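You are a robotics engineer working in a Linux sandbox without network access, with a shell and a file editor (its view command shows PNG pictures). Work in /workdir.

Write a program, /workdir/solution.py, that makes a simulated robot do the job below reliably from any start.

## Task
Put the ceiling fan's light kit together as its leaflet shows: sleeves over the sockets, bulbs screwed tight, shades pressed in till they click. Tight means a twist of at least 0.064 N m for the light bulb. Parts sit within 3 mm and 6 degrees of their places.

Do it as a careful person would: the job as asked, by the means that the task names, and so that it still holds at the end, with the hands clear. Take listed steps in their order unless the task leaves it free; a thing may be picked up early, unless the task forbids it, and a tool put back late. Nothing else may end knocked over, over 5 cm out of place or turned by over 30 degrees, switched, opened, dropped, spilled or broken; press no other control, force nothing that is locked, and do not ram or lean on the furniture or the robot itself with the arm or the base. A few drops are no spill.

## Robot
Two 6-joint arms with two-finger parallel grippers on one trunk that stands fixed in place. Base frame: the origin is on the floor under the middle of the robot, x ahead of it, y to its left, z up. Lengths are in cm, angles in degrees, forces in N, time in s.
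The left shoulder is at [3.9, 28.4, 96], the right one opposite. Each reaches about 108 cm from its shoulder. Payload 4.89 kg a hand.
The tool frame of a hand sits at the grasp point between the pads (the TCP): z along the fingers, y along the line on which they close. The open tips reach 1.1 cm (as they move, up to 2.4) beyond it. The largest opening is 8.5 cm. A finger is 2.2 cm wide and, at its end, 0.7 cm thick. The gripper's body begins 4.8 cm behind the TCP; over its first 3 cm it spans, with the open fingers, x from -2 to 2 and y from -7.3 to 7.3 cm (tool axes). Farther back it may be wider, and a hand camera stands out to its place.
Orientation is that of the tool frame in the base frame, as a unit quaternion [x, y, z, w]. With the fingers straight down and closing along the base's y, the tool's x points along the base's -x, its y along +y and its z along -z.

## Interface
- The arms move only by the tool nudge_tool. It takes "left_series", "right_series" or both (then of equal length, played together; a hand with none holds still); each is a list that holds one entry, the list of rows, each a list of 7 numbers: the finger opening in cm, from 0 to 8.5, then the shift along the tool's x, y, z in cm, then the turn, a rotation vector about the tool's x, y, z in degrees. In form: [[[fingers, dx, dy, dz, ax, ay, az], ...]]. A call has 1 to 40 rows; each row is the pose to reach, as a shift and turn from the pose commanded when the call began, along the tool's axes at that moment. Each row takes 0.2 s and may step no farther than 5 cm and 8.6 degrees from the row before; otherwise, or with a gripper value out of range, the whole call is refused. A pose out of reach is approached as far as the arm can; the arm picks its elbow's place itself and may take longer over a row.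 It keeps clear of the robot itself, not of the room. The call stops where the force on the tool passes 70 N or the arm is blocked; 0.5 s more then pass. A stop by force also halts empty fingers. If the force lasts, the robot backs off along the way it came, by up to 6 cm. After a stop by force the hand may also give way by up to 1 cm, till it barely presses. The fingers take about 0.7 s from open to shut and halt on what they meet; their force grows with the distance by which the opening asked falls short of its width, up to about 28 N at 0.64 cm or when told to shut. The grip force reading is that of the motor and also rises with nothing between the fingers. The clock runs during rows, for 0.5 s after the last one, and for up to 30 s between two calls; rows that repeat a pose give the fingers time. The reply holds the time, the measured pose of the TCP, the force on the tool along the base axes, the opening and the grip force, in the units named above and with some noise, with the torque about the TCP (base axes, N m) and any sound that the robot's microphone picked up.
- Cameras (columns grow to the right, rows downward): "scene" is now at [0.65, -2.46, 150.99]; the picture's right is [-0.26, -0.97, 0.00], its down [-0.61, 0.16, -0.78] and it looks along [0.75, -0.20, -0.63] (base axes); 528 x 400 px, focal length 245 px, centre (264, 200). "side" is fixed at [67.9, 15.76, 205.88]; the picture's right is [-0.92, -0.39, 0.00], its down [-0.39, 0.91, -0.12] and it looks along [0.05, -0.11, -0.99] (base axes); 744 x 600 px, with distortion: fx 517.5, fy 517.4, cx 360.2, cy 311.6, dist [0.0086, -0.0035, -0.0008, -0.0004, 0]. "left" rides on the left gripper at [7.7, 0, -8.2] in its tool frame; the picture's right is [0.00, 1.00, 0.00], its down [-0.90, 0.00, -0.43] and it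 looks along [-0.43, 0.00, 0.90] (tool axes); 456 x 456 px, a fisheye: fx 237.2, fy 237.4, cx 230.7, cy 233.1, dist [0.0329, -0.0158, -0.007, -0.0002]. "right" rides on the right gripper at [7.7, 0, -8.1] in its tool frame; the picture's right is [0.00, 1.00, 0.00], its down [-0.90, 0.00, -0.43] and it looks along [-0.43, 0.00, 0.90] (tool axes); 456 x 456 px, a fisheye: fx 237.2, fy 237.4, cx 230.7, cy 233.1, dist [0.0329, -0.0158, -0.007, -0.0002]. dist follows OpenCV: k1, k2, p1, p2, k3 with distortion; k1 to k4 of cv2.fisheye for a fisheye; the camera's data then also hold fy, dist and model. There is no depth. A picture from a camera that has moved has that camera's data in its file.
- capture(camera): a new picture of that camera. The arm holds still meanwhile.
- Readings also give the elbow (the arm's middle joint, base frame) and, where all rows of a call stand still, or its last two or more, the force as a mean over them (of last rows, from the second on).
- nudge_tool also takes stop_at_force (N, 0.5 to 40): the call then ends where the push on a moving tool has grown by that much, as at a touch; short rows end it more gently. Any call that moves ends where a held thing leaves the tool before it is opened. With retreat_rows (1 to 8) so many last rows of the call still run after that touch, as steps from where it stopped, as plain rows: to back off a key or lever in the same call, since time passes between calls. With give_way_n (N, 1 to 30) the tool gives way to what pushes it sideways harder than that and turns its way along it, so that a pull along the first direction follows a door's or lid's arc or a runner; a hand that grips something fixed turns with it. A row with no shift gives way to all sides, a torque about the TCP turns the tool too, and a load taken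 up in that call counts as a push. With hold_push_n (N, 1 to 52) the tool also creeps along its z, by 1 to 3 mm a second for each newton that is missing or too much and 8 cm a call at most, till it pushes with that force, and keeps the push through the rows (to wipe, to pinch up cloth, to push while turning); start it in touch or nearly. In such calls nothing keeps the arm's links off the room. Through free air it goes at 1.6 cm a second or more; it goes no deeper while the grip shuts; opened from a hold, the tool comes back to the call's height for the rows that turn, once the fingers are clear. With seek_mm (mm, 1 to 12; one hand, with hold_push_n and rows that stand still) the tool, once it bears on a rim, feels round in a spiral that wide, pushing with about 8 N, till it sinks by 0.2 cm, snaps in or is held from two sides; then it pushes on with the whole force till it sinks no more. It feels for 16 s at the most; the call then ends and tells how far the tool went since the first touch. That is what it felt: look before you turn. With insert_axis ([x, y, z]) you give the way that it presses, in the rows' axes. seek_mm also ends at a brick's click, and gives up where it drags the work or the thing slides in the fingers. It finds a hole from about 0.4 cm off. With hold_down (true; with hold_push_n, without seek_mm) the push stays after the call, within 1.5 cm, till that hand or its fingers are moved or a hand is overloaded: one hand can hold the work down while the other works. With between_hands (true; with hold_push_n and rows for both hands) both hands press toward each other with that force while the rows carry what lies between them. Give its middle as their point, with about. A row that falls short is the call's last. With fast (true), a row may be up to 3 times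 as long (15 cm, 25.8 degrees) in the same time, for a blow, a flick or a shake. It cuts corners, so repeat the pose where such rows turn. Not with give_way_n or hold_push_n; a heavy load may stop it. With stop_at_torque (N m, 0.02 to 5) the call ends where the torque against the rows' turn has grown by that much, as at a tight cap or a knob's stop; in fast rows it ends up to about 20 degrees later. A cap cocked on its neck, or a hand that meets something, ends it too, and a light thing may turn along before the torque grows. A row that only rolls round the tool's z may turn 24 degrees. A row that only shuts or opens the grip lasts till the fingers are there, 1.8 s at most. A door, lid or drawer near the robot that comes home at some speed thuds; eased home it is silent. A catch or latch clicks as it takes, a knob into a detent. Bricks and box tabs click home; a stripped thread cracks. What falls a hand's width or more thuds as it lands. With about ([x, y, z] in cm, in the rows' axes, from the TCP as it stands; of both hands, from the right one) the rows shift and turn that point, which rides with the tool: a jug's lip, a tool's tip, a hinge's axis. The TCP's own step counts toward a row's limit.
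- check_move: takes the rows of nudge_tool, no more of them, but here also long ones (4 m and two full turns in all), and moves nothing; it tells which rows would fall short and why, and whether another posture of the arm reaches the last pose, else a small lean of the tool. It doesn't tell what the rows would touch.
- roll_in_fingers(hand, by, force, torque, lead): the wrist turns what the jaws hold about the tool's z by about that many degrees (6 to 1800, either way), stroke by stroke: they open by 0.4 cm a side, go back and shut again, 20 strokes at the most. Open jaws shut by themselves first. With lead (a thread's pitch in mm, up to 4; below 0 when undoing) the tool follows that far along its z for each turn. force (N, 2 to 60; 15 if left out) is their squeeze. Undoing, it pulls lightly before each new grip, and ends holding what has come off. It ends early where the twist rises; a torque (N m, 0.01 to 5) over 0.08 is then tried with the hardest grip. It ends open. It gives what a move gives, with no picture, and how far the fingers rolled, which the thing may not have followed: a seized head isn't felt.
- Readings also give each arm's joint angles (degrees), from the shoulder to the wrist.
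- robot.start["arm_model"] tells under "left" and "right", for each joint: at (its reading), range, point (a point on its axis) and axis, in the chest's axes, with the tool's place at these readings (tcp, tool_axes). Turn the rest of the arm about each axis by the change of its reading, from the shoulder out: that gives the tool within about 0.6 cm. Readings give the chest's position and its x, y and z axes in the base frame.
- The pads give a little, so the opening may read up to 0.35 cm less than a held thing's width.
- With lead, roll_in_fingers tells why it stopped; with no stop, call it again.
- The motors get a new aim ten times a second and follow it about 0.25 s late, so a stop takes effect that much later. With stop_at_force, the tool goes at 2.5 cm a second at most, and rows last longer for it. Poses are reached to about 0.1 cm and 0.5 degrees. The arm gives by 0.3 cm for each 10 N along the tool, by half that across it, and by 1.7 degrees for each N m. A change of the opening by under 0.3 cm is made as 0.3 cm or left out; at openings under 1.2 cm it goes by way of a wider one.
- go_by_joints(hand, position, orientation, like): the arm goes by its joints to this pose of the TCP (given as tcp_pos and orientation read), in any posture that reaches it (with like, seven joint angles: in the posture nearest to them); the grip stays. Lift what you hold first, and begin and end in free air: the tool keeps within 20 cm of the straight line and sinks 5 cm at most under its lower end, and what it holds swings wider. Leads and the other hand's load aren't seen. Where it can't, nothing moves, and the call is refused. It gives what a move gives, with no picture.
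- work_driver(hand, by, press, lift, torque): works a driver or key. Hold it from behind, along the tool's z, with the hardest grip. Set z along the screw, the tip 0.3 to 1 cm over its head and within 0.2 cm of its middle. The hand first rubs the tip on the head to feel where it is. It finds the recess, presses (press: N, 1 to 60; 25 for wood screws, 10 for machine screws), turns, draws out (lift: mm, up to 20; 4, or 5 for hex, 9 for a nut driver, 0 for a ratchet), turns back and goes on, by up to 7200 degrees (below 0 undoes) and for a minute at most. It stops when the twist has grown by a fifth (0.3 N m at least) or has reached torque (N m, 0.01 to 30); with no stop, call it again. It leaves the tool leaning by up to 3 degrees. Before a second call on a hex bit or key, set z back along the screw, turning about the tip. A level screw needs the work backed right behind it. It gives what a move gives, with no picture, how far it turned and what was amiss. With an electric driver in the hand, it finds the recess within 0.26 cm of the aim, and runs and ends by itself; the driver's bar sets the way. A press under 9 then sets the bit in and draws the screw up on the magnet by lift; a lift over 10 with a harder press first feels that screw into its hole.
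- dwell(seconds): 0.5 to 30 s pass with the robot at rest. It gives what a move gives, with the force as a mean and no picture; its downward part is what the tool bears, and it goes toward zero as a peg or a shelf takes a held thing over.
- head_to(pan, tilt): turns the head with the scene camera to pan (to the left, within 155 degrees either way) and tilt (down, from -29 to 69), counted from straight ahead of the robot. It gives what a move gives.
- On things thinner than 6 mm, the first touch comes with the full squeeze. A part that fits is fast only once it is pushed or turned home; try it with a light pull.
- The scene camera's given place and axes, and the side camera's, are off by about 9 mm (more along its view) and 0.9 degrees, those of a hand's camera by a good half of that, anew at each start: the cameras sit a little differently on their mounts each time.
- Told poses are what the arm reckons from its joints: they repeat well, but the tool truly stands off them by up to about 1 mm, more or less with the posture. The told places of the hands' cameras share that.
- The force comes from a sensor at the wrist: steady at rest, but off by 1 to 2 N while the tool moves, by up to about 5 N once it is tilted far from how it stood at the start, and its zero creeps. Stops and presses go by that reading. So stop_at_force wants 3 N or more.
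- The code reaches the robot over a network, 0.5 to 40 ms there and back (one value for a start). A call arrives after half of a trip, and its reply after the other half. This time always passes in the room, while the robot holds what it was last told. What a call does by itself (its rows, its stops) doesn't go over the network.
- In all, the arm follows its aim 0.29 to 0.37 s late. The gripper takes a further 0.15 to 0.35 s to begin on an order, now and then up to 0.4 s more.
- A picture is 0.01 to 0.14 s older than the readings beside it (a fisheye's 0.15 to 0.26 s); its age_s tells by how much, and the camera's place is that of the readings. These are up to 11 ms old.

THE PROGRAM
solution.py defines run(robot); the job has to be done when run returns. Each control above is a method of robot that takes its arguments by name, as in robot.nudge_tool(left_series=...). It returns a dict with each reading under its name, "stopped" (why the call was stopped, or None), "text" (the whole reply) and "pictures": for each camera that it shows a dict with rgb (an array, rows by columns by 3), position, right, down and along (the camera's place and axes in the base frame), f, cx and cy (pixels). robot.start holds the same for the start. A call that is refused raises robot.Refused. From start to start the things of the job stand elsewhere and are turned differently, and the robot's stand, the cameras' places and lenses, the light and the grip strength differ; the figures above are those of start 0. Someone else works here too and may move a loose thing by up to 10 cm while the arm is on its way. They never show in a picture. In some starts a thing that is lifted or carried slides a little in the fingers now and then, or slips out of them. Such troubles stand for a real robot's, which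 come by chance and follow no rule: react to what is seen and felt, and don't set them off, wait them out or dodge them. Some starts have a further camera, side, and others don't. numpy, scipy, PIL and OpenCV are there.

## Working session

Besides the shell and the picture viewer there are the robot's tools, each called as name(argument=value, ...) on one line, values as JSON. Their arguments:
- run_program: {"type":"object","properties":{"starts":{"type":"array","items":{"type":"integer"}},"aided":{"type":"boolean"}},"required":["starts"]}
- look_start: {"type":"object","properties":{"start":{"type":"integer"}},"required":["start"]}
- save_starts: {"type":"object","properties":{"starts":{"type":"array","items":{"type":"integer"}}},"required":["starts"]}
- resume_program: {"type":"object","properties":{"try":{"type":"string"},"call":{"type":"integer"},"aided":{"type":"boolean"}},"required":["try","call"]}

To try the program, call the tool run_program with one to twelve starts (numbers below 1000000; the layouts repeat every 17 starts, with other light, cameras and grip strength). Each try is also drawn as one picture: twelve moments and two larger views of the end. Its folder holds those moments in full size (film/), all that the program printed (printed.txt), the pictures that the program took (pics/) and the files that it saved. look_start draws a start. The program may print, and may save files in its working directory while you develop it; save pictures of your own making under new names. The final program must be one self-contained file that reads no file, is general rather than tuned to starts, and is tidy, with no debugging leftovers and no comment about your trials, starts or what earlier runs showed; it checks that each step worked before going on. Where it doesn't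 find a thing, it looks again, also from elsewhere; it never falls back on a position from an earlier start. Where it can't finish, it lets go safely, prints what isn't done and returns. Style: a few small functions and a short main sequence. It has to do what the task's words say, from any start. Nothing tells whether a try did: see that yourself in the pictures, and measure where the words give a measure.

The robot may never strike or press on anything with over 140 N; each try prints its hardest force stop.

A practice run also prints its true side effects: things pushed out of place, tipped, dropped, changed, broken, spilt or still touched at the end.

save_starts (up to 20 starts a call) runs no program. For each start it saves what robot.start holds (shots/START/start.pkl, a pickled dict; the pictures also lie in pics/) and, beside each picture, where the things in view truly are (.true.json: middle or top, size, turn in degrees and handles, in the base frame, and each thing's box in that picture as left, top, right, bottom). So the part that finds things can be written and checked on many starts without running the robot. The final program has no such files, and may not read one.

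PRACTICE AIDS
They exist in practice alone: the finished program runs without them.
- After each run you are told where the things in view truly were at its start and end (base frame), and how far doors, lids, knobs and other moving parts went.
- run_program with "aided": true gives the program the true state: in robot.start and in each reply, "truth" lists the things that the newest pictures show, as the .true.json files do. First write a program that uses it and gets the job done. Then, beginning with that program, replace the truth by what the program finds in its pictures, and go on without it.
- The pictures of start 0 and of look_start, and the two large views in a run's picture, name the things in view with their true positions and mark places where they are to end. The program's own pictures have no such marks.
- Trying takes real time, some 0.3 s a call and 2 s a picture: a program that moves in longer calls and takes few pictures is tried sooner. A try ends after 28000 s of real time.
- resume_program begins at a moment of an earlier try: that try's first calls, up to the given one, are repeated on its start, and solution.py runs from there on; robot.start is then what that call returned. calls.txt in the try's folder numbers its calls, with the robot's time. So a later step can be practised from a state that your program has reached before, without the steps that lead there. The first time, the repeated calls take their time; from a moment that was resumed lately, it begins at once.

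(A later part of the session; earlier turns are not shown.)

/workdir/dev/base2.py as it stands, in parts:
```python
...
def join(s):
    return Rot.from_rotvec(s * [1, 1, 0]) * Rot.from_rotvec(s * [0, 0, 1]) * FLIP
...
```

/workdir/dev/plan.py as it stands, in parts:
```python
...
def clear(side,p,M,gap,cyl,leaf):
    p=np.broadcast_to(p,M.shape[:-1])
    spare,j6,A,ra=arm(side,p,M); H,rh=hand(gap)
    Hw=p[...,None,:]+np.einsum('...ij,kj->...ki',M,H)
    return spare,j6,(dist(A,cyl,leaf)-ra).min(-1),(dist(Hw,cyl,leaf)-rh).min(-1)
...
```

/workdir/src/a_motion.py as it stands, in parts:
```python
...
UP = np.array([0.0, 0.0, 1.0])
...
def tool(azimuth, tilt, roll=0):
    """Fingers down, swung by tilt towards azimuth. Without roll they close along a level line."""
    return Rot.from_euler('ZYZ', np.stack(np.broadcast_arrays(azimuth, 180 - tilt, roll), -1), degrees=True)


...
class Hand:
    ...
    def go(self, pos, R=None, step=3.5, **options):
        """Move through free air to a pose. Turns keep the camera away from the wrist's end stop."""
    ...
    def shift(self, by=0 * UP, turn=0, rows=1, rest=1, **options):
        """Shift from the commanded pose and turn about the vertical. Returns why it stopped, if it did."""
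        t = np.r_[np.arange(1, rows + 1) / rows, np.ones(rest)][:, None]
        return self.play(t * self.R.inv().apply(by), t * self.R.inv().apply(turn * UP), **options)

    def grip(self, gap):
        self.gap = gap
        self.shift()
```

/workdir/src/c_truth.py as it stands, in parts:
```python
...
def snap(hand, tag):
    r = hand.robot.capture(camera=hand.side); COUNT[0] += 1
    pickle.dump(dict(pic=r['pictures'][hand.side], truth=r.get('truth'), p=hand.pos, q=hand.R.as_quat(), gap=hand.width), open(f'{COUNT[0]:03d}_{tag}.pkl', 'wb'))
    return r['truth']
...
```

View /workdir/pics/m.png

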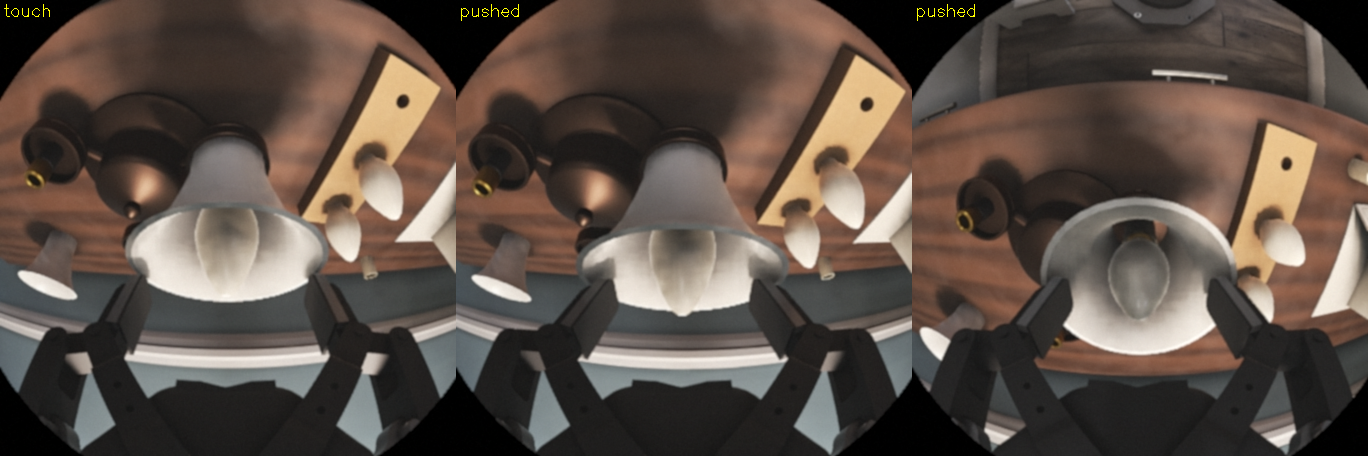

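```bash
cd /workdir; cat > dev/t15.py <<'EOF'
def run(robot):
    h = Hand(robot, 'right'); log = open('log.txt', 'w')
    def centre():
        T = snap(h, 'x'); return np.array(min((t['centre'] for t in T if t['name'] == 'light bulb'), key=lambda c: np.hypot(c[0] - 81.1, c[1] + 10.6)))[:2]
    for tilt, dx, dy, null in TRIALS:
        R = tool(20, tilt); h.gap = 8.5; h.go(np.array([80, -11, 106.0]), R); c = centre()
        p = np.r_[c, 99.4] + Rot.from_euler('z', 20, degrees=True).apply([dx, dy, 0]) - R.apply([1.1, 0, 1.1])
        h.go(p, R, step=1.5); h.shift(rest=2); bias = h.force
        h.shift(-1.5 * UP, rows=10, stop_at_force=4); h.sounds.clear(); out = []; z0 = h.pos[2]
        while h.force[2] - bias[2] < 42 and h.pos[2] > z0 - 1.6 and not h.sounds:
            f = (h.force - bias) * (1 - UP)
            h.shift(-0.25 * UP + null * np.clip(f, -6, 6) * 0.012)
            f = Rot.from_euler('z', -20, degrees=True).apply(h.force - bias); out.append(f'{z0 - h.pos[2]:.1f}:{f[0]:.0f},{f[1]:.0f},{f[2]:.0f}')
        print(tilt, dx, dy, null, 'SNAP' if h.sounds else 'none', ' '.join(out), file=log, flush=True)
        while h.shift(2.5 * UP, rows=6): pass
        h.shift(3 * UP, rows=2)
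        if h.sounds:
            Q = tool(20, 33, 90); h.gap = 3; p = np.r_[centre(), 98.25] - Q.apply([0, 3.82, 2.48]); h.go(p - 7 * Q.apply(UP), Q); h.go(p, Q, step=1); h.grip(0); h.sounds.clear()
            for k in range(10):
                h.shift(0.2 * UP)
                if h.sounds: break
            h.shift(-(h.pos[2] - p[2] - 0.3) * UP, rows=4, stop_at_force=4); h.grip(2.5); h.shift(-6 * Q.apply(UP), rows=3); h.shift(2 * UP)
EOF
(cat src/a_motion.py src/b_plan.py src/c_truth.py; echo "TRIALS=[(20,0,0,0),(20,0,.15,0),(20,0,-.15,0),(20,0,.15,1),(20,0,-.15,1),(20,0,.3,1),(20,0,-.3,1),(20,.5,0,1),(20,-.5,0,1),(35,0,.15,1),(35,0,-.15,1),(10,0,.15,1),(10,0,-.15,1)]"; cat dev/t15.py) > solution.py
```

```text
(no output)
```

resume_program(try="runs/022_start2", call=200, aided=true)

```text
start 2: the program ran to its end; ended at 836 s after 364 calls; force stops 0; side effects: none; picture: runs/023_start2/film.png
truly, at the start (base frame, cm): fan light fitter middle [86.8, -18.2, 89.6], turned -95.0 degrees; socket sleeve middle [83.3, 6.7, 87.5], turned -29.0 degrees; socket sleeve middle [75.3, 7.3, 87.5], turned 18.0 degrees; socket sleeve middle [88.9, 9.5, 87.5], turned 13.0 degrees; light bulb middle [69.9, -0.9, 90.5], turned -2.0 degrees; bell shade middle [75.1, -38.1, 90.2], turned 4.0 degrees; light bulb middle [76.4, -1.1, 90.5], turned -2.0 degrees; bell shade middle [92.2, -37.3, 90.2], turned 17.0 degrees; light bulb middle [82.9, -1.3, 90.5], turned -2.0 degrees; bell shade middle [83.0, -52.3, 90.2], turned 12.0 degrees
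truly, at the end (base frame, cm): fan light fitter middle [85.5, -17.3, 89.6], turned -95.0 degrees; socket sleeve middle [80.1, -9.7, 91.5], turned -94.0 degrees; socket sleeve middle [91.7, -17.9, 91.5], turned 35.0 degrees; socket sleeve middle [78.8, -23.9, 91.5], turned -10.0 degrees; light bulb middle [91.7, -17.9, 96.7], turned -42.0 degrees; bell shade middle [91.7, -17.9, 94.2], turned 24.0 degrees; light bulb middle [80.1, -9.7, 96.7], turned -39.0 degrees; bell shade middle [92.2, -37.3, 90.2], turned 17.0 degrees; light bulb middle [78.8, -23.9, 96.7], turned -34.0 degrees; bell shade middle [80.1, -9.8, 94.3], turned 26.0 degrees; bulb holder middle [76.4, -1.1, 86.9], turned -92.0 degrees; hall chest first centre drawer middle [79.9, -3.0, 72.1], slid to 0.0 (shut 0.0, open 30.0)
truly, parts that move: hall chest first right drawer slides from 0 (shut) to 300 (open) mm: 0 at the start, 0 to 0 on the way, 0 at the end; hall chest first centre drawer slides from 0 (shut) to 300 (open) mm: 0 at the start, 0 to 0 on the way, 0 at the end; hall chest first left drawer slides from 0 (shut) to 300 (open) mm: 0 at the start, 0 to 0 on the way, 0 at the end; hall chest second centre drawer slides from 0 (shut) to 300 (open) mm: 0 at the start, 0 to 0 on the way, 0 at the end; hall chest second right drawer slides from 0 (shut) to 300 (open) mm: 0 at the start, 0 to 0 on the way, 0 at the end
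```

```bash
cd /workdir; cat $(ls -d runs/* | tail -1)/log.txt
```

```text
20 0 0 0 SNAP 0.0:0,0,5 0.2:1,0,8 0.2:1,-1,10 0.3:2,-2,13 0.4:2,-3,15 0.8:1,1,13 0.9:0,1,15 0.9:2,0,20 1.0:2,1,23
20 0 0.15 0 SNAP 0.1:1,-0,5 0.1:1,1,8 0.2:0,2,10 0.3:1,3,13 0.4:1,4,16 0.8:0,-1,12 0.8:0,-1,17 0.8:0,-0,20 0.9:-0,-2,24
20 0 -0.15 0 SNAP 0.0:0,-1,5 0.1:-0,-1,7 0.2:1,-2,10 0.3:0,-3,12 0.3:1,-5,15 0.5:1,-5,17 0.9:0,-2,14 1.0:1,-3,17 1.1:1,-2,19 1.1:0,-2,23 1.1:2,-2,26 1.1:2,-4,31 1.2:1,-5,34
20 0 0.15 1 SNAP 0.0:-1,2,4 0.1:-0,2,7 0.1:-1,3,9 0.3:1,4,11 0.4:0,5,14 0.5:-0,5,16 0.6:1,4,19 1.0:-1,0,1
20 0 -0.15 1 SNAP 0.0:-0,1,3 0.1:-0,0,6 0.4:0,-0,5 0.6:0,0,6 0.7:-0,-0,8 0.7:-0,0,11 0.7:1,1,16 0.7:-0,1,19 0.8:-0,1,21
20 0 0.3 1 SNAP 0.1:0,-1,4 0.3:0,-0,5 0.5:0,0,6 0.6:0,0,7 0.7:0,-0,10 0.7:0,-0,13 0.7:-0,-0,16 0.8:3,-1,20
20 0 -0.3 1 none 0.0:1,-2,5 0.1:0,-2,8 0.2:0,-3,11 0.2:1,-4,14 0.3:0,-4,17 0.4:-0,-6,18 0.6:0,-6,20 0.6:0,-6,24 0.7:1,-7,27 0.7:0,-8,30 0.8:1,-9,33 0.8:1,-9,36 0.9:1,-11,39 1.0:2,-12,42 1.1:2,-14,44
20 0.5 0 1 SNAP 0.0:0,-0,5 0.1:0,1,7 0.2:-0,2,10 0.2:-0,2,13 0.8:0,-1,8 0.8:0,0,11 0.8:0,-0,15 0.9:1,-0,20 0.9:1,0,22
20 -0.5 0 1 SNAP 0.0:0,0,5 0.1:-0,0,8 0.1:-0,0,11 0.1:-0,-0,15 0.1:-0,0,18 0.3:-2,0,20
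35 0 0.15 1 SNAP 0.0:0,0,5 0.1:0,1,8 0.1:-0,2,11 0.2:0,2,14 0.3:0,3,15 0.5:1,4,16 1.0:-0,1,13
35 0 -0.15 1 SNAP 0.0:1,0,4 0.1:1,-0,7 0.2:1,-1,10 0.2:1,-2,14 0.4:1,-4,16 1.0:1,0,9 1.0:1,0,13 1.0:1,-0,16 1.1:1,-0,20
10 0 0.15 1 SNAP 0.1:0,-2,5 0.1:-0,-2,8 0.2:0,-2,12 0.2:-0,-3,15 0.4:-0,-4,16 0.5:1,-6,19
10 0 -0.15 1 SNAP 0.0:0,-1,5 0.1:0,-1,7 0.2:0,-3,11 0.2:0,-3,13 0.3:-1,-4,17 0.4:1,-4,20 0.5:-1,-3,21 0.6:-1,-4,25 0.6:-0,-5,28 0.7:-1,-6,31 0.8:-1,-6,34 0.8:-1,-7,37 0.9:-0,-8,41 1.3:-1,-5,39
```

```bash
cd /workdir; ls; ls src dev runs; cat src/a_motion.py src/b_plan.py
```

```text
dev
pics
runs
shots
solution.py
src
start0
summ.py
dev:
base.py
base2.py
geo.py
lay.py
mont.py
o1.py
o2.py
o3.py
o4.py
o5.py
o6.py
plan.py
slides.py
t1.py
t10.py
t11.py
t12.py
t13.py
t14.py
t15.py
t2.py
t3.py
t4.py
t5.py
t6.py
t7.py
t8.py
t9.py
x0.npy

runs:
002_start0
003_start0
004_start0
005_start0
006_start0
007_start0
008_start0
009_start0
010_start0
011_start0
012_start0
013_start0
014_start0
015_start0
016_start0
017_start0
018_start0
019_start9
020_start9
021_start9
022_start1
022_start2
022_start3
022_start4
023_start2

src:
a_motion.py
b_plan.py
c_truth.py
d_job.py
"""Assemble the ceiling fan's light kit: three sleeves, three bulbs, three shades.

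Lengths are in cm and angles in degrees. Heights of parts count from the dresser's top.
"""
import cv2
import numpy as np
from scipy.ndimage import map_coordinates, maximum_filter
from scipy.optimize import least_squares, minimize
from scipy.spatial.transform import Rotation as Rot

UP = np.array([0.0, 0.0, 1.0])
FINGERS_DOWN = Rot.from_quat([0, 1, 0, 0])


class Setback(Exception):
    """A step did not work; the scene has to be looked at again."""


# ---------------------------------------------------------------- moving a hand

def unit(v):
    return v / np.linalg.norm(v, axis=-1, keepdims=True)


def tool(azimuth, tilt, roll=0):
    """Fingers down, swung by tilt towards azimuth. Without roll they close along a level line."""
    return Rot.from_euler('ZYZ', np.stack(np.broadcast_arrays(azimuth, 180 - tilt, roll), -1), degrees=True)


def swing_twist(R):
    turn = R * FINGERS_DOWN.inv()
    twist = 2 * np.arctan2(*turn.as_quat(canonical=True)[2:])
    return (turn * Rot.from_rotvec(-twist * UP)).as_rotvec() + twist * UP


def from_swing_twist(s):
    return Rot.from_rotvec(s * (1 - UP)) * Rot.from_rotvec(s * UP) * FINGERS_DOWN


class Hand:
    def __init__(self, robot, side):
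        self.robot, self.side, self.sounds = robot, side, []
        self.base = np.array(robot.start['arm_model'][side]['point'][0]) + robot.start['chest position']
        self.read(robot.start)
        self.gap = min(self.width, 8.5)

    def read(self, reply):
        self.pos = np.array(reply[self.side + '_tcp_pos'])
        self.R = Rot.from_quat(reply[self.side + '_orientation'])
        self.force = np.array(reply[self.side + '_ft_force'])
        self.twist = self.R.inv().apply(reply[self.side + '_wrist_torque'])[2]
        self.width = reply[self.side + '_finger_gap']
        self.sounds += [line for line in reply.get('text', '').splitlines() if line.startswith('heard')]
        return reply.get('stopped')

    def play(self, shifts, turns, **options):
        rows = np.c_[np.full(len(shifts), self.gap), shifts, turns].round(3).tolist()
        return self.read(self.robot.nudge_tool(**{self.side + '_series': [rows]}, **options))

    def go(self, pos, R=None, step=3.5, **options):
        """Move through free air to a pose. Turns keep the camera away from the wrist's end stop."""
        R = self.R if R is None else R
        start, change = swing_twist(self.R), swing_twist(R) - swing_twist(self.R)
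        n = int(max(np.linalg.norm(pos - self.pos) / step, np.degrees(np.linalg.norm(change)) / 7)) + 1
        t = np.r_[np.arange(1, n + 1) / n, 1][:40, None]
        turns = (self.R.inv() * from_swing_twist(start + t * change)).as_rotvec(degrees=True)
        stopped = self.play(self.R.inv().apply(t * (pos - self.pos)), turns, **options)
        if n > 39 and not stopped:
            return self.go(pos, R, step, **options)
        if stopped or np.linalg.norm(pos - self.pos) > 0.5:
            raise Setback(f'the {self.side} hand did not get there: {stopped}')

    def shift(self, by=0 * UP, turn=0, rows=1, rest=1, **options):
        """Shift from the commanded pose and turn about the vertical. Returns why it stopped, if it did."""
        t = np.r_[np.arange(1, rows + 1) / rows, np.ones(rest)][:, None]
        return self.play(t * self.R.inv().apply(by), t * self.R.inv().apply(turn * UP), **options)

    def grip(self, gap):
        self.gap = gap
        self.shift()


# ---------------------------------------------------------------- reach and clearance

UPPER_ARM, FOREARM, SIDE_STEP, WRIST_LINK, HAND_LENGTH = 42.5, 39.2, 13.3, 10.0, 24.2


def arm_shape(hand, pos, axes):
    """Spare reach, wrist roll and centres of the balls (radius 4.1) that cover wrist and forearm."""
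    side, along = np.sign(hand.base[1]), axes[..., 2]
    wrist = pos - HAND_LENGTH * along
    x, y, _ = np.moveaxis(wrist - hand.base, -1, 0)
    heading = np.arctan2(y, x) + side * np.arcsin(SIDE_STEP / np.hypot(x, y))
    ahead = np.stack([np.cos(heading), np.sin(heading), 0 * x], -1)
    left = np.cross(UP, ahead)
    link = unit(np.cross(along, left))
    knee = wrist - WRIST_LINK * link
    out, high = ((knee - hand.base) * ahead).sum(-1), knee[..., 2] - hand.base[2]
    span = np.hypot(out, high)
    bend = np.clip((UPPER_ARM ** 2 + span ** 2 - FOREARM ** 2) / (2 * UPPER_ARM * span), -1, 1)
    rise = (np.arctan2(high, out) + np.arccos(bend))[..., None]
    elbow = hand.base + UPPER_ARM * (np.cos(rise) * ahead + np.sin(rise) * UP)
    cuff = knee + 12.7 * side * left
    balls = [wrist + k * along for k in (-2, 1, 4)] + [wrist - k * link for k in (5, 10, 12)]
    balls += [knee + k * side * left for k in (5, 9, 12, 14.7)] + [cuff + k * (elbow - cuff) for k in (.1, .2, .35, .5)]
    roll = np.degrees(np.arctan2((axes[..., 1] * link).sum(-1), -(axes[..., 0] * link).sum(-1)))
    return UPPER_ARM + FOREARM - span, roll, np.stack(balls, -2)


def hand_shape(gap):
    """Balls (x, y, z, radius in the tool frame) that cover gripper and camera."""
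    half, tip = gap / 2, 2.4 - 1.3 * (gap / 8.5) ** 2.5
    finger = [(x, half + 0.5, tip - back, 0.75) for x in (-0.5, 0.5) for back in (0.6, 1.8, 3.0)]
    finger += [(0, half + 1.5, tip - 4.6, 1.7), (0, 3.2 + 0.6 * half, tip - 6.8, 1.8), (0, 5.3, -7.8, 1.9), (0, 2.5, -6, 2.2)]
    body = [(0, 0, -7, 2.6), (0, 0, -12.5, 4.3), (0, 0, -16, 4), (-4, 0, -9.3, 1.9), (-4, 0, -11.3, 1.9),
            (8.3, 0, -9.8, 2), (5.5, 0, -11.2, 1)]
    return np.vstack([body, finger, np.array(finger) * [1, -1, 1, 1]])


def within_reach(hand, pos, R):
    """The place, drawn back towards the shoulder as far as the arm needs."""
    back = unit((hand.base - pos) * (1 - UP))
    while arm_shape(hand, pos, R.as_matrix())[0] < 1.5 and np.linalg.norm((pos - hand.base)[:2]) > 30:
        pos = pos + 0.5 * back
    return pos


def room(hand, scene, point, R, offset, gap, own, rises=(0, 3)):
    """Least clearance or spare reach of each orientation in R, with the tool's point `offset` at `point`."""
    axes, balls = R.as_matrix(), hand_shape(gap)
    least = np.full(len(axes), 1.3)
    for rise in rises:
        pos = point + rise * UP - R.apply(offset)
        spare, roll, arm = arm_shape(hand, pos, axes)
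        gripper = pos[:, None] + np.einsum('nij,kj->nki', axes, balls[:, :3])
        least = np.min([least, spare, (160 - abs(roll)) / 10, scene.distance(arm, own).min(1) - 4.1,
                        (scene.distance(gripper, own) - balls[:, 3]).min(1) + 0.4], 0)
    return least
```

```bash
cd /workdir; cat src/c_truth.py src/d_job.py; grep -n "def screw" -A45 runs/021_start9/solution.py
```

```text
import pickle
COUNT = [0]
NAMES = dict(sleeve='socket sleeve', bulb='light bulb', shade='bell shade')
def snap(hand, tag):
    r = hand.robot.capture(camera=hand.side); COUNT[0] += 1
    pickle.dump(dict(pic=r['pictures'][hand.side], truth=r.get('truth'), p=hand.pos, q=hand.R.as_quat(), gap=hand.width), open(f'{COUNT[0]:03d}_{tag}.pkl', 'wb'))
    return r['truth']
_read = Hand.read
def _read2(self, reply):
    self.last = reply
    return _read(self, reply)
Hand.read = _read2
def note(hand, tag, kind):
    T = snap(hand, kind + '_' + tag) if tag in ('over', 'lifted') else hand.last.get('truth', [])
    c = hand.pos + hand.R.apply(GRIPS[kind].offset)
    near = [t for t in T if t['name'] == NAMES[kind] and np.hypot(*(t['centre'] - c)[:2]) < (12 if 'SETB' in tag else 3)]
    az = np.arctan2(*hand.R.apply([0, 1, 0] if kind == 'shade' else [-1, 0, 0])[1::-1])
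    off = [(Rot.from_rotvec(-az * UP).apply(t['centre'] - c).round(2).tolist(), t['tilt']) for t in near]
    print(f"  {tag:9s} t {hand.last['time_s']:.0f} c {c.round(2)} F {hand.force} w {hand.width}", off, (hand.last['stopped'] or '')[30:60], hand.sounds); hand.sounds.clear()
SHAPES = {'sleeve': [(1.2, 3.5)], 'bulb': [(3.2, 2.2), (1.75, 6.5), (1.1, 8.0), (0.5, 8.7)], 'shade': [(5.1, 8.8)]}
SOCKET_SHAPES = [[(3, 5.1), (0.9, 7.6)], [(3, 5.1), (1.2, 7.6)], [(3, 5.1), (1.75, 12), (1.1, 13.5), (0.5, 14.2)], [(5.1, 12.9), (0.5, 14.2)]]
class Scene:
    def __init__(self, hand):
        self.top, self.stage, self.leaflet = 85.8, [0, 0, 0], None
        self.loose = {k: [] for k in NAMES}; self.sockets = None
        self.survey(hand)
        hub = self.at(np.mean(self.sockets, 0), RING)
        for az, tilt, roll in ((120, 0, 0), (60, 25, 0), (0, 35, 0), (0, 5, 0), (-50, 25, 0), (0, 33, 90), (-120, 0, 0)):
            R = tool(az, tilt, roll); hand.go(within_reach(hand, hub - R.apply([4.3, 0, 11.4]), R), R); self.update(snap(hand, 'calib'))
    def survey(self, hand):
        hand.gap = 8.5
        for p in ([78, -42, 117], [78, -20, 117], [70, 2, 117]):
            hand.go(np.array(p, float), tool(0, 0)); self.update(snap(hand, 'survey'))
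    def update(self, T):
        for t in T:
            c = np.array(t['centre'][:2])
            if t['name'] == 'fan light fitter':
                u = np.radians(t['yaw'] + 90 + np.arange(3) * 120); U = np.c_[np.cos(u), np.sin(u)]
                S = c - 2.05 * U[0] + 8.2 * U
                if self.sockets is None: self.order = np.argsort(-np.linalg.norm(S - [6, -42], axis=1))
                self.sockets = S[self.order]
            if t['name'] == 'light kit leaflet':
                a = np.radians(t['yaw'] + 90); u = np.array([np.cos(a), np.sin(a)]); self.leaflet = np.r_[c - 9.65 * u + 21 * np.array([u[1], -u[0]]), a]
        for k in NAMES:
            for t in T:
                c = np.array(t['centre'][:2])
                if t['name'] == NAMES[k] and t['centre'][2] < 90.9:
                    self.loose[k] = [p for p in self.loose[k] if np.linalg.norm(p - c) > 2] + [c]
    def at(self, place, height): return np.r_[place[:2], self.top + height]
    def remove(self, kind, place): self.loose[kind] = [p for p in self.loose[kind] if np.linalg.norm(p - place) > 2]
    def refind(self, hand, kind, place, tag='hover'):
        T = snap(hand, kind + '_' + tag)
        c = min((np.array(t['centre'][:2]) for t in T if t['name'] == NAMES[kind] and t['centre'][2] < 90.9), key=lambda c: np.linalg.norm(c - place), default=place + 20)
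        if np.linalg.norm(c - place) > 0.3: print('MOVED', tag, kind, place, c, hand.pos); raise Setback('moved')
        self.update(T)
        return c
    def refind_socket(self, hand, socket):
        old = self.sockets[socket]; T = snap(hand, f'socket{self.stage[socket]}')
        self.update([t for t in T if 'fitter' in t['name']])
        for t in T:
            if t['name'] == 'light bulb' and t['centre'][2] < 97 and np.linalg.norm(t['centre'][:2] - self.sockets[socket]) < 0.5: self.sockets[socket] = t['centre'][:2]
        if np.linalg.norm(old - self.sockets[socket]) > 1.5: print('MOVED fitter', old, self.sockets[socket])
    def distance(self, points, own):
        posts = [(p, SHAPES[k]) for k in SHAPES for p in self.loose[k]]
        posts += [(p, SOCKET_SHAPES[s]) for p, s in zip(self.sockets, self.stage)] + [(self.sockets.mean(0), [(3.3, 5.7), (1, 7.6)])]
        high = points[..., 2] - self.top
        least = np.where(points[..., 0] > 60, high, 50)
        for place, steps in posts:
            if np.linalg.norm(place - own[:2]) > 1:
                away = np.linalg.norm(points[..., :2] - place, axis=-1)
                for radius, height in steps:
                    least = np.minimum(least, np.hypot(np.maximum(away - radius, 0), np.maximum(high - height, 0)))
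        if self.leaflet is not None:
            local = Rot.from_euler('ZY', [self.leaflet[2], np.pi / 6]).inv().apply((points - self.at(self.leaflet, 0)).reshape(-1, 3)).reshape(points.shape)
            least = np.minimum(least, np.linalg.norm(local - np.clip(local, [-0.2, 0, 0], [0.2, 42, 30.4]), axis=-1))
        return least

# ---------------------------------------------------------------- the job

ORDER = ('sleeve', 'bulb', 'shade')
RING, CUP_FLOOR = 7.55, 3.95
AZIMUTHS = np.arange(-80, 111, 5)


class Grip:
    """How a kind of part is held: its point at `height` over its foot lies at `offset` in the tool frame."""

    def __init__(self, foot, height, offset, roll, tilts, opening, squeeze, widths, carry):
        self.foot, self.height, self.offset, self.roll, self.tilts = foot, height, np.array(offset), roll, tilts
        self.opening, self.squeeze, self.widths, self.carry = opening, squeeze, widths, carry


GRIPS = {
    'sleeve': Grip(0.0, 2.8, [0, 0, 1.3], 0, range(0, 51, 5), 4.0, 1.7, (2.05, 2.6), 16),
    'bulb': Grip(0.8, 4.1, [0, 0, 0.8], 0, range(0, 41, 5), 5.0, 2.6, (2.9, 3.7), 21),
    'shade': Grip(0.0, 8.5, [0, 3.82, 2.48], 90, [33], 3.0, 0.0, (0.25, 1.3), 25),
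}


def roomiest(scores):
    """The middle of the widest run of azimuths that are nearly the best."""
    good = scores > scores.max() - 0.05
    depth = [min(np.abs(np.flatnonzero(~np.r_[False, good, False]) - 1 - k)) for k in range(len(good))]
    return AZIMUTHS[np.argmax(depth)]


def best_tilt(tilts, score):
    return max(tilts, key=lambda tilt: score(tilt) - 0.004 * tilt)


def rooms(hand, scene, kind, place, foot, tilt):
    grip = GRIPS[kind]
    R = tool(AZIMUTHS, tilt, grip.roll)
    return room(hand, scene, scene.at(place, foot + grip.height), R, grip.offset, grip.opening, place)


def hover(hand, scene, kind, pos, R):
    """Go to carrying height above pos."""
    high = scene.top + GRIPS[kind].carry
    if hand.pos[2] < high - 0.5:
        hand.go(within_reach(hand, np.r_[hand.pos[:2], high], hand.R))
    hand.go(within_reach(hand, np.r_[pos[:2], high], R), R)


def holds(hand, kind):
    low, high = GRIPS[kind].widths
    if not low < hand.width < high:
        raise Setback(f'the {kind} is not in the fingers')


def pick(hand, scene, kind, place, tilt):
    grip = GRIPS[kind]
    R = tool(roomiest(rooms(hand, scene, kind, place, grip.foot, tilt)), tilt, grip.roll)
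    hand.gap = grip.opening
    hover(hand, scene, kind, scene.at(place, 0) - R.apply(grip.offset), R)
    place = scene.refind(hand, kind, place)
    pos = scene.at(place, grip.foot + grip.height) - R.apply(grip.offset)
    hand.go(pos + (-4 * R.apply(UP) if kind == 'shade' else 3 * UP), R, step=2)
    if np.linalg.norm(scene.refind(hand, kind, place, 'near') - place) > 0.3:
        raise Setback('moved')
    hand.go(pos, R, step=0.5, stop_at_force=5)
    hand.grip(grip.squeeze)
    note(hand, 'gripped', kind)
    holds(hand, kind)
    scene.remove(kind, place)
    hand.go(pos + 3 * UP, R, step=1)
    note(hand, 'lifted', kind)
    holds(hand, kind)


def bring(hand, scene, kind, socket, R, height):
    """Carry the held part over a socket, its foot at that height."""
    grip = GRIPS[kind]
    hover(hand, scene, kind, scene.at(scene.sockets[socket], 0) - R.apply(grip.offset), R)
    note(hand, 'carried', kind)
    holds(hand, kind)
    scene.refind_socket(hand, socket)
    pos = scene.at(scene.sockets[socket], height + grip.height) - R.apply(grip.offset)
    hand.go(pos, R, step=1.5)
    note(hand, 'over', kind)


def foot_height(hand, scene, kind):
    return (hand.pos + hand.R.apply(GRIPS[kind].offset))[2] - GRIPS[kind].height - scene.top


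def lower(hand, scene, kind, height):
    """Lower the held part till it bears; feel for the hole if that is above the height."""
    way = foot_height(hand, scene, kind) - height + 0.8
    hand.shift(-way * UP, rows=int(way / 0.2) + 1, stop_at_force=3)
    note(hand, 'down', kind)
    if foot_height(hand, scene, kind) > height + 0.3:
        hand.shift(hold_push_n=4, seek_mm=4, insert_axis=hand.R.inv().apply(-UP).tolist())
        note(hand, 'sought', kind)
    if foot_height(hand, scene, kind) > height + 0.3:
        raise Setback(f'the {kind} did not go in')


def put_sleeve(hand, scene, place, socket):
    target = scene.sockets[socket]
    tilt = best_tilt(GRIPS['sleeve'].tilts, lambda t: min(rooms(hand, scene, 'sleeve', place, 0, t).max(),
                                                          rooms(hand, scene, 'sleeve', target, CUP_FLOOR, t).max()))
    print('sleeve', place, 'tilt', tilt, rooms(hand, scene, 'sleeve', place, 0, tilt).max())
    if rooms(hand, scene, 'sleeve', place, 0, tilt).max() < 0.3:
        return scene.remove('sleeve', place)
    pick(hand, scene, 'sleeve', place, tilt)
    R = tool(roomiest(rooms(hand, scene, 'sleeve', target, CUP_FLOOR, tilt)), tilt)
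    bring(hand, scene, 'sleeve', socket, R, RING + 0.8)
    lower(hand, scene, 'sleeve', CUP_FLOOR)
    hand.grip(3.4)
    hand.shift(4 * UP, rows=3)


def stroke_range(scores):
    """The longest run of azimuths (120 degrees at most) with room enough."""
    runs = np.split(AZIMUTHS, np.flatnonzero(scores < 0.7))
    run = max(runs, key=len)[1:]
    if len(run) == 0:
        return 0, 0
    middle, half = (run[0] + run[-1]) / 2, min((run[-1] - run[0]) / 2, 60)
    return middle + half, 2 * half


def put_bulb(hand, scene, place, socket):
    grip, target = GRIPS['bulb'], scene.sockets[socket]
    strokes = {t: stroke_range(rooms(hand, scene, 'bulb', target, 6.3, t)) for t in grip.tilts}
    tilt = best_tilt(grip.tilts, lambda t: min(rooms(hand, scene, 'bulb', place, grip.foot, t).max(), strokes[t][1] / 80))
    start, sweep = strokes[tilt]
    print('bulb', place, 'tilt', tilt, start, sweep)
    pick(hand, scene, 'bulb', place, tilt)
    bring(hand, scene, 'bulb', socket, tool(start, tilt), RING + 0.8)
    lower(hand, scene, 'bulb', 6.95)
    screw(hand, start, tilt, sweep)


def screw(hand, start, tilt, sweep):
    grip = GRIPS['bulb']
    hand.shift(-0.25 * sweep / 360 * UP, -sweep, int(sweep / 8) + 1, about=grip.offset.tolist())
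    note(hand, 'turned', 'bulb')
    hand.grip(grip.opening)
    hand.shift(3 * UP, rows=2)


def put_shade(hand, scene, place, socket):
    target = scene.sockets[socket]
    pick(hand, scene, 'shade', place, 33)
    R = tool(roomiest(rooms(hand, scene, 'shade', target, CUP_FLOOR, 33)), 33, 90)
    bring(hand, scene, 'shade', socket, R, 6.0)
    lower(hand, scene, 'shade', CUP_FLOOR + 0.15)
    hand.grip(2.5)
    hand.shift(-4 * hand.R.apply(UP), rows=3)
    note(hand, 'released', 'shade')
    press_shade(hand, scene, socket)


def press_shade(hand, scene, socket):
    rim, tip = scene.at(scene.sockets[socket], 12.85), [1.1, 0, 1.1]
    scores = {t: room(hand, scene, rim, tool(AZIMUTHS, t), tip, 8.5, rim) for t in (20, 25, 30, 35)}
    tilt = best_tilt(scores, lambda t: scores[t].max())
    R = tool(roomiest(scores[tilt]), tilt)
    hover(hand, scene, 'bulb', rim - R.apply(tip), R)
    hand.grip(8.5)
    scene.refind_socket(hand, socket)
    hand.go(scene.at(scene.sockets[socket], 13.6) - R.apply(tip), R, step=1.5)
    hand.shift(-1.5 * UP, rows=10, stop_at_force=4)
    hand.sounds.clear()
    while hand.force[2] < 45 and hand.pos[2] > rim[2] - 0.5 and not hand.sounds:
        hand.shift(-0.25 * UP)
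    note(hand, f'pressed {hand.sounds}', 'shade')
    hand.shift(3 * UP, rows=6)


def run(robot):
    left, right = Hand(robot, 'left'), Hand(robot, 'right')
    left.go(np.array([40, 45, 120.0]))
    scene = Scene(right)
    for kind, put in zip(ORDER, (put_sleeve, put_bulb, put_shade)):
        for socket in range(3):
            for attempt in range(2):
                try:
                    if scene.loose[kind]:
                        put(right, scene, min(scene.loose[kind], key=lambda p: np.linalg.norm(p - right.base[:2])), socket)
                    break
                except Setback as why:
                    note(right, f'SETBACK {why}', kind)
                    right.grip(GRIPS[kind].opening)
                    right.shift(3 * UP, rows=3)
                    hover(right, scene, 'shade', right.pos, right.R)
                    scene.loose = {k: [] for k in NAMES}; scene.survey(right)
            scene.stage[socket] = ORDER.index(kind) + 1
    hover(right, scene, 'shade', np.array([60, -20, 0]), tool(0, 0))
```

```bash
cd /workdir; cat dev/geo.py dev/o2.py dev/lay.py dev/mont.py; cat dev/t15.py
```

```text
import numpy as np, cv2, pickle
from scipy.spatial.transform import Rotation as Rot
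def project(pic, P):
    c = (np.asarray(P, float) - pic['position']) @ np.array([pic['right'], pic['down'], pic['along']]).T
    r = np.hypot(c[..., 0], c[..., 1]) + 1e-9; th = np.arctan2(r, c[..., 2]); k = pic['dist']
    d = th * (1 + k[0]*th**2 + k[1]*th**4 + k[2]*th**6 + k[3]*th**8) / r
    return np.stack([pic['cx'] + pic['f'] * d * c[..., 0], pic['cy'] + pic['fy'] * d * c[..., 1]], -1)
def circle(c, r, z, n=90):
    a = np.linspace(0, 2*np.pi, n)
    return np.stack([c[0] + r*np.cos(a), c[1] + r*np.sin(a), np.full(n, z)], -1)
def flat(pic, c, z, half, res):
    g = np.arange(-half, half + 1e-6, res)
    X, Y = np.meshgrid(c[0] + g, c[1] + g, indexing='ij')
    uv = project(pic, np.stack([X, Y, np.full_like(X, z)], -1)).astype(np.float32)
    return cv2.remap(pic['rgb'], uv[..., 0], uv[..., 1], cv2.INTER_CUBIC)
from scipy.ndimage import map_coordinates
from scipy.optimize import least_squares
def fixed(d, x):
    """picture with camera-mount correction x (shift, rotvec in camera axes)"""
    A = np.array([d['right'], d['down'], d['along']]).T
    B = A @ Rot.from_rotvec(x[3:6]).as_matrix()
    return dict(d, position=d['position'] + A @ x[:3], right=B[:, 0], down=B[:, 1], along=B[:, 2])
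def sample(img, uv):
    return map_coordinates(img, [uv[..., 1], uv[..., 0]], order=1, mode='nearest')
def ringscore(pic, img, C, z, r, w):
    a = np.linspace(0, 2*np.pi, 32, endpoint=False); U = np.stack([np.cos(a), np.sin(a), 0*a], -1)
    C3 = np.concatenate([C, np.full(C.shape[:-1] + (1,), z)], -1)[..., None, :]
    v = [sample(img, project(pic, C3 + U * q)) for q in (r - w, r, r + w)]
    return (v[1] - (v[0] + v[2]) / 2).mean(-1)
def findring(pic, c, z, r, w, span=0.7):
    img = np.log(pic['rgb'][..., :2].astype(float).mean(-1) + 20)
    c = np.array(c[:2], float)
    for s in (span, 0.1, 0.02):
        g = np.linspace(-s, s, 15 if s == span else 9); C = c + np.stack(np.meshgrid(g, g, indexing='ij'), -1)
        sc = ringscore(pic, img, C, z, r, w); i = np.unravel_index(sc.argmax(), sc.shape); c = C[i]
    return c, sc.max()
def ring3(c, lean, r, a):
    n = Rot.from_rotvec([-lean[1], lean[0], 0])
    return c + n.apply(np.stack([np.cos(a), np.sin(a), 0*a], -1) * np.asarray(r)[..., None])
def rimfit(pic, c, r=5.1, free=(0,1,2,3,4), lean=(0,0), spans=(0.9,0.4,0.25)):
    img = np.log(cv2.GaussianBlur(pic['rgb'].min(-1).astype(np.float32),(0,0),0.6) + 20)
    v = np.r_[c, lean].astype(float); a = np.linspace(0, 2*np.pi, 120, endpoint=False); free=list(free)
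    for span in spans:
        uv = project(pic, ring3(v[:3], v[3:], r, a)); t = np.roll(uv, -1, 0) - np.roll(uv, 1, 0)
        n = np.stack([t[:, 1], -t[:, 0]], -1); n /= np.linalg.norm(n, axis=1)[:, None]
        n *= np.sign((n * (uv - uv.mean(0))).sum())
        s = np.arange(-span*14, span*14, 0.25)
        prof = sample(img, uv[:, None] + n[:, None] * s[:, None]); g = prof[:, :-4] - prof[:, 4:]
        k = g.argmax(1); e = s[k + 2]; ok = g.max(1) > 0.06
        def res(w):
            u = v.copy(); u[free] = w
            return (((project(pic, ring3(u[:3], u[3:], r, a)) - uv) * n).sum(1) - e)[ok]
        f = least_squares(res, v[free], loss='cauchy', f_scale=0.4); v[free] = f.x
    return v, (np.abs(f.fun) < 0.7).sum() / len(a)
import sys; sys.path.insert(0,'dev')
from geo import *
np.set_printoptions(precision=3,suppress=True,linewidth=160)
D='runs/004_start0/'
u=np.radians(-12); hub=np.array([81.9,-18])-2*np.array([np.cos(u),np.sin(u)])
S=np.array([[*(hub+8*np.array([np.cos(u+k*2*np.pi/3),np.sin(u+k*2*np.pi/3)])),93.4] for k in range(3)])
pics={i:pickle.load(open(D+'f%02d.pkl'%i,'rb')) for i in list(range(15))+[16]}
for i,d in pics.items():
    R=Rot.from_quat(d['q']); p=d['pic']
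    if i<3: print(R.inv().apply(p['position']-d['p']),R.inv().apply(p['along']),R.inv().apply(p['right']))
x=np.zeros(6)
for it in range(2):
    obs=[]
    for i,d in pics.items():
        pic=fixed(d['pic'],x)
        for k in range(3):
            uv=project(pic,S[k])
            if not(20<uv[1]<330): continue
            c,sc=findring(pic,S[k],S[k,2],0.76,0.3)
            if sc>0.15: obs.append((i,k,project(pic,[*c,S[k,2]]),sc))
    def res(v,obs=obs):
        P=v[6:].reshape(3,3)
        return np.concatenate([project(fixed(pics[i]['pic'],v[:6]),P[k])-uv for i,k,uv,_ in obs])
    r=least_squares(res,np.r_[x,S.ravel()],loss='soft_l1',f_scale=.3); x=r.x[:6]; S=r.x[6:].reshape(3,3)
    print(x[:3],np.degrees(x[3:]),S,np.sqrt(np.mean(r.fun**2)))
for o,e in zip(obs,r.fun.reshape(-1,2)): print(o[0],o[1],round(o[3],2),e,end=' | ')
print('\nsides',[np.linalg.norm(S[k]-S[k-1]) for k in range(3)], S.mean(0))
print('sd',np.sqrt(np.diag(np.linalg.inv(r.jac.T@r.jac)))*.3)
np.save('dev/x0.npy',x)
import pickle,json,glob,numpy as np
def layout(i):
    seen={}
    for f in glob.glob(f'/workdir/shots/{i}/pics/*.true.json'):
        for t in json.load(open(f))['things']: seen[(t['name'],tuple(t['centre']))]=t
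    T=[seen[k] for k in sorted(seen)]
    g=lambda n:[t for t in T if t['name']==n]
    out=dict(sleeves=[t['centre'][:2] for t in g('socket sleeve')],bulbs=[t['centre'][:2] for t in g('light bulb')],shades=[t['centre'][:2] for t in g('bell shade')],leaf=[(t['centre'][:2],t['yaw']) for t in g('light kit leaflet')],sockets=[])
    for t in g('fan light fitter'):
        u=np.radians(t['yaw']+90); hub=np.array(t['centre'][:2])-2.05*np.array([np.cos(u),np.sin(u)])
        out['sockets']=[(hub+8.2*np.array([np.cos(u+k*2*np.pi/3),np.sin(u+k*2*np.pi/3)])).round(1).tolist() for k in range(3)]
    return out
if __name__=='__main__':
    rr=lambda P:[f"{p[0]:.0f},{p[1]:.0f}:{np.hypot(p[0]-6,p[1]+42):.0f}" for p in P]
    for i in range(17):
        L=layout(i); print(i,'SL',*rr(L['sleeves']),'| B',*rr(L['bulbs']),'| K',*rr(L['sockets']),'| SH',*rr(L['shades']),'| L',*L['leaf'])
    s=pickle.load(open('shots/0/start.pkl','rb'))
    for k in ('left','right'): print(k, s['arm_model'][k])
import sys,cv2,numpy as np,pickle
out=sys.argv[1]; cols=int(sys.argv[2]); sc=float(sys.argv[3]); ims=[]
for f in sys.argv[4:]:
    im=cv2.imread(f) if f.endswith('png') else pickle.load(open(f,'rb'))['pic']['rgb'][:,:,::-1]
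    im=cv2.resize(np.ascontiguousarray(im),None,fx=sc,fy=sc,interpolation=cv2.INTER_CUBIC if sc>1 else cv2.INTER_AREA)
    cv2.putText(im,f.split('/')[-1][:-4],(3,16),0,0.55,(0,255,255),1); ims.append(im)
h=max(i.shape[0] for i in ims); w=max(i.shape[1] for i in ims)
ims=[cv2.copyMakeBorder(i,0,h-i.shape[0],0,w-i.shape[1],0) for i in ims]
while len(ims)%cols: ims.append(ims[0]*0)
cv2.imwrite(out,np.vstack([np.hstack(ims[r:r+cols]) for r in range(0,len(ims),cols)]))
def run(robot):
    h = Hand(robot, 'right'); log = open('log.txt', 'w')
    def centre():
        T = snap(h, 'x'); return np.array(min((t['centre'] for t in T if t['name'] == 'light bulb'), key=lambda c: np.hypot(c[0] - 81.1, c[1] + 10.6)))[:2]
    for tilt, dx, dy, null in TRIALS:
        R = tool(20, tilt); h.gap = 8.5; h.go(np.array([80, -11, 106.0]), R); c = centre()
        p = np.r_[c, 99.4] + Rot.from_euler('z', 20, degrees=True).apply([dx, dy, 0]) - R.apply([1.1, 0, 1.1])
        h.go(p, R, step=1.5); h.shift(rest=2); bias = h.force
        h.shift(-1.5 * UP, rows=10, stop_at_force=4); h.sounds.clear(); out = []; z0 = h.pos[2]
        while h.force[2] - bias[2] < 42 and h.pos[2] > z0 - 1.6 and not h.sounds:
            f = (h.force - bias) * (1 - UP)
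            h.shift(-0.25 * UP + null * np.clip(f, -6, 6) * 0.012)
            f = Rot.from_euler('z', -20, degrees=True).apply(h.force - bias); out.append(f'{z0 - h.pos[2]:.1f}:{f[0]:.0f},{f[1]:.0f},{f[2]:.0f}')
        print(tilt, dx, dy, null, 'SNAP' if h.sounds else 'none', ' '.join(out), file=log, flush=True)
        while h.shift(2.5 * UP, rows=6): pass
        h.shift(3 * UP, rows=2)
        if h.sounds:
            Q = tool(20, 33, 90); h.gap = 3; p = np.r_[centre(), 98.25] - Q.apply([0, 3.82, 2.48]); h.go(p - 7 * Q.apply(UP), Q); h.go(p, Q, step=1); h.grip(0); h.sounds.clear()
            for k in range(10):
                h.shift(0.2 * UP)
                if h.sounds: break
            h.shift(-(h.pos[2] - p[2] - 0.3) * UP, rows=4, stop_at_force=4); h.grip(2.5); h.shift(-6 * Q.apply(UP), rows=3); h.shift(2 * UP)
```

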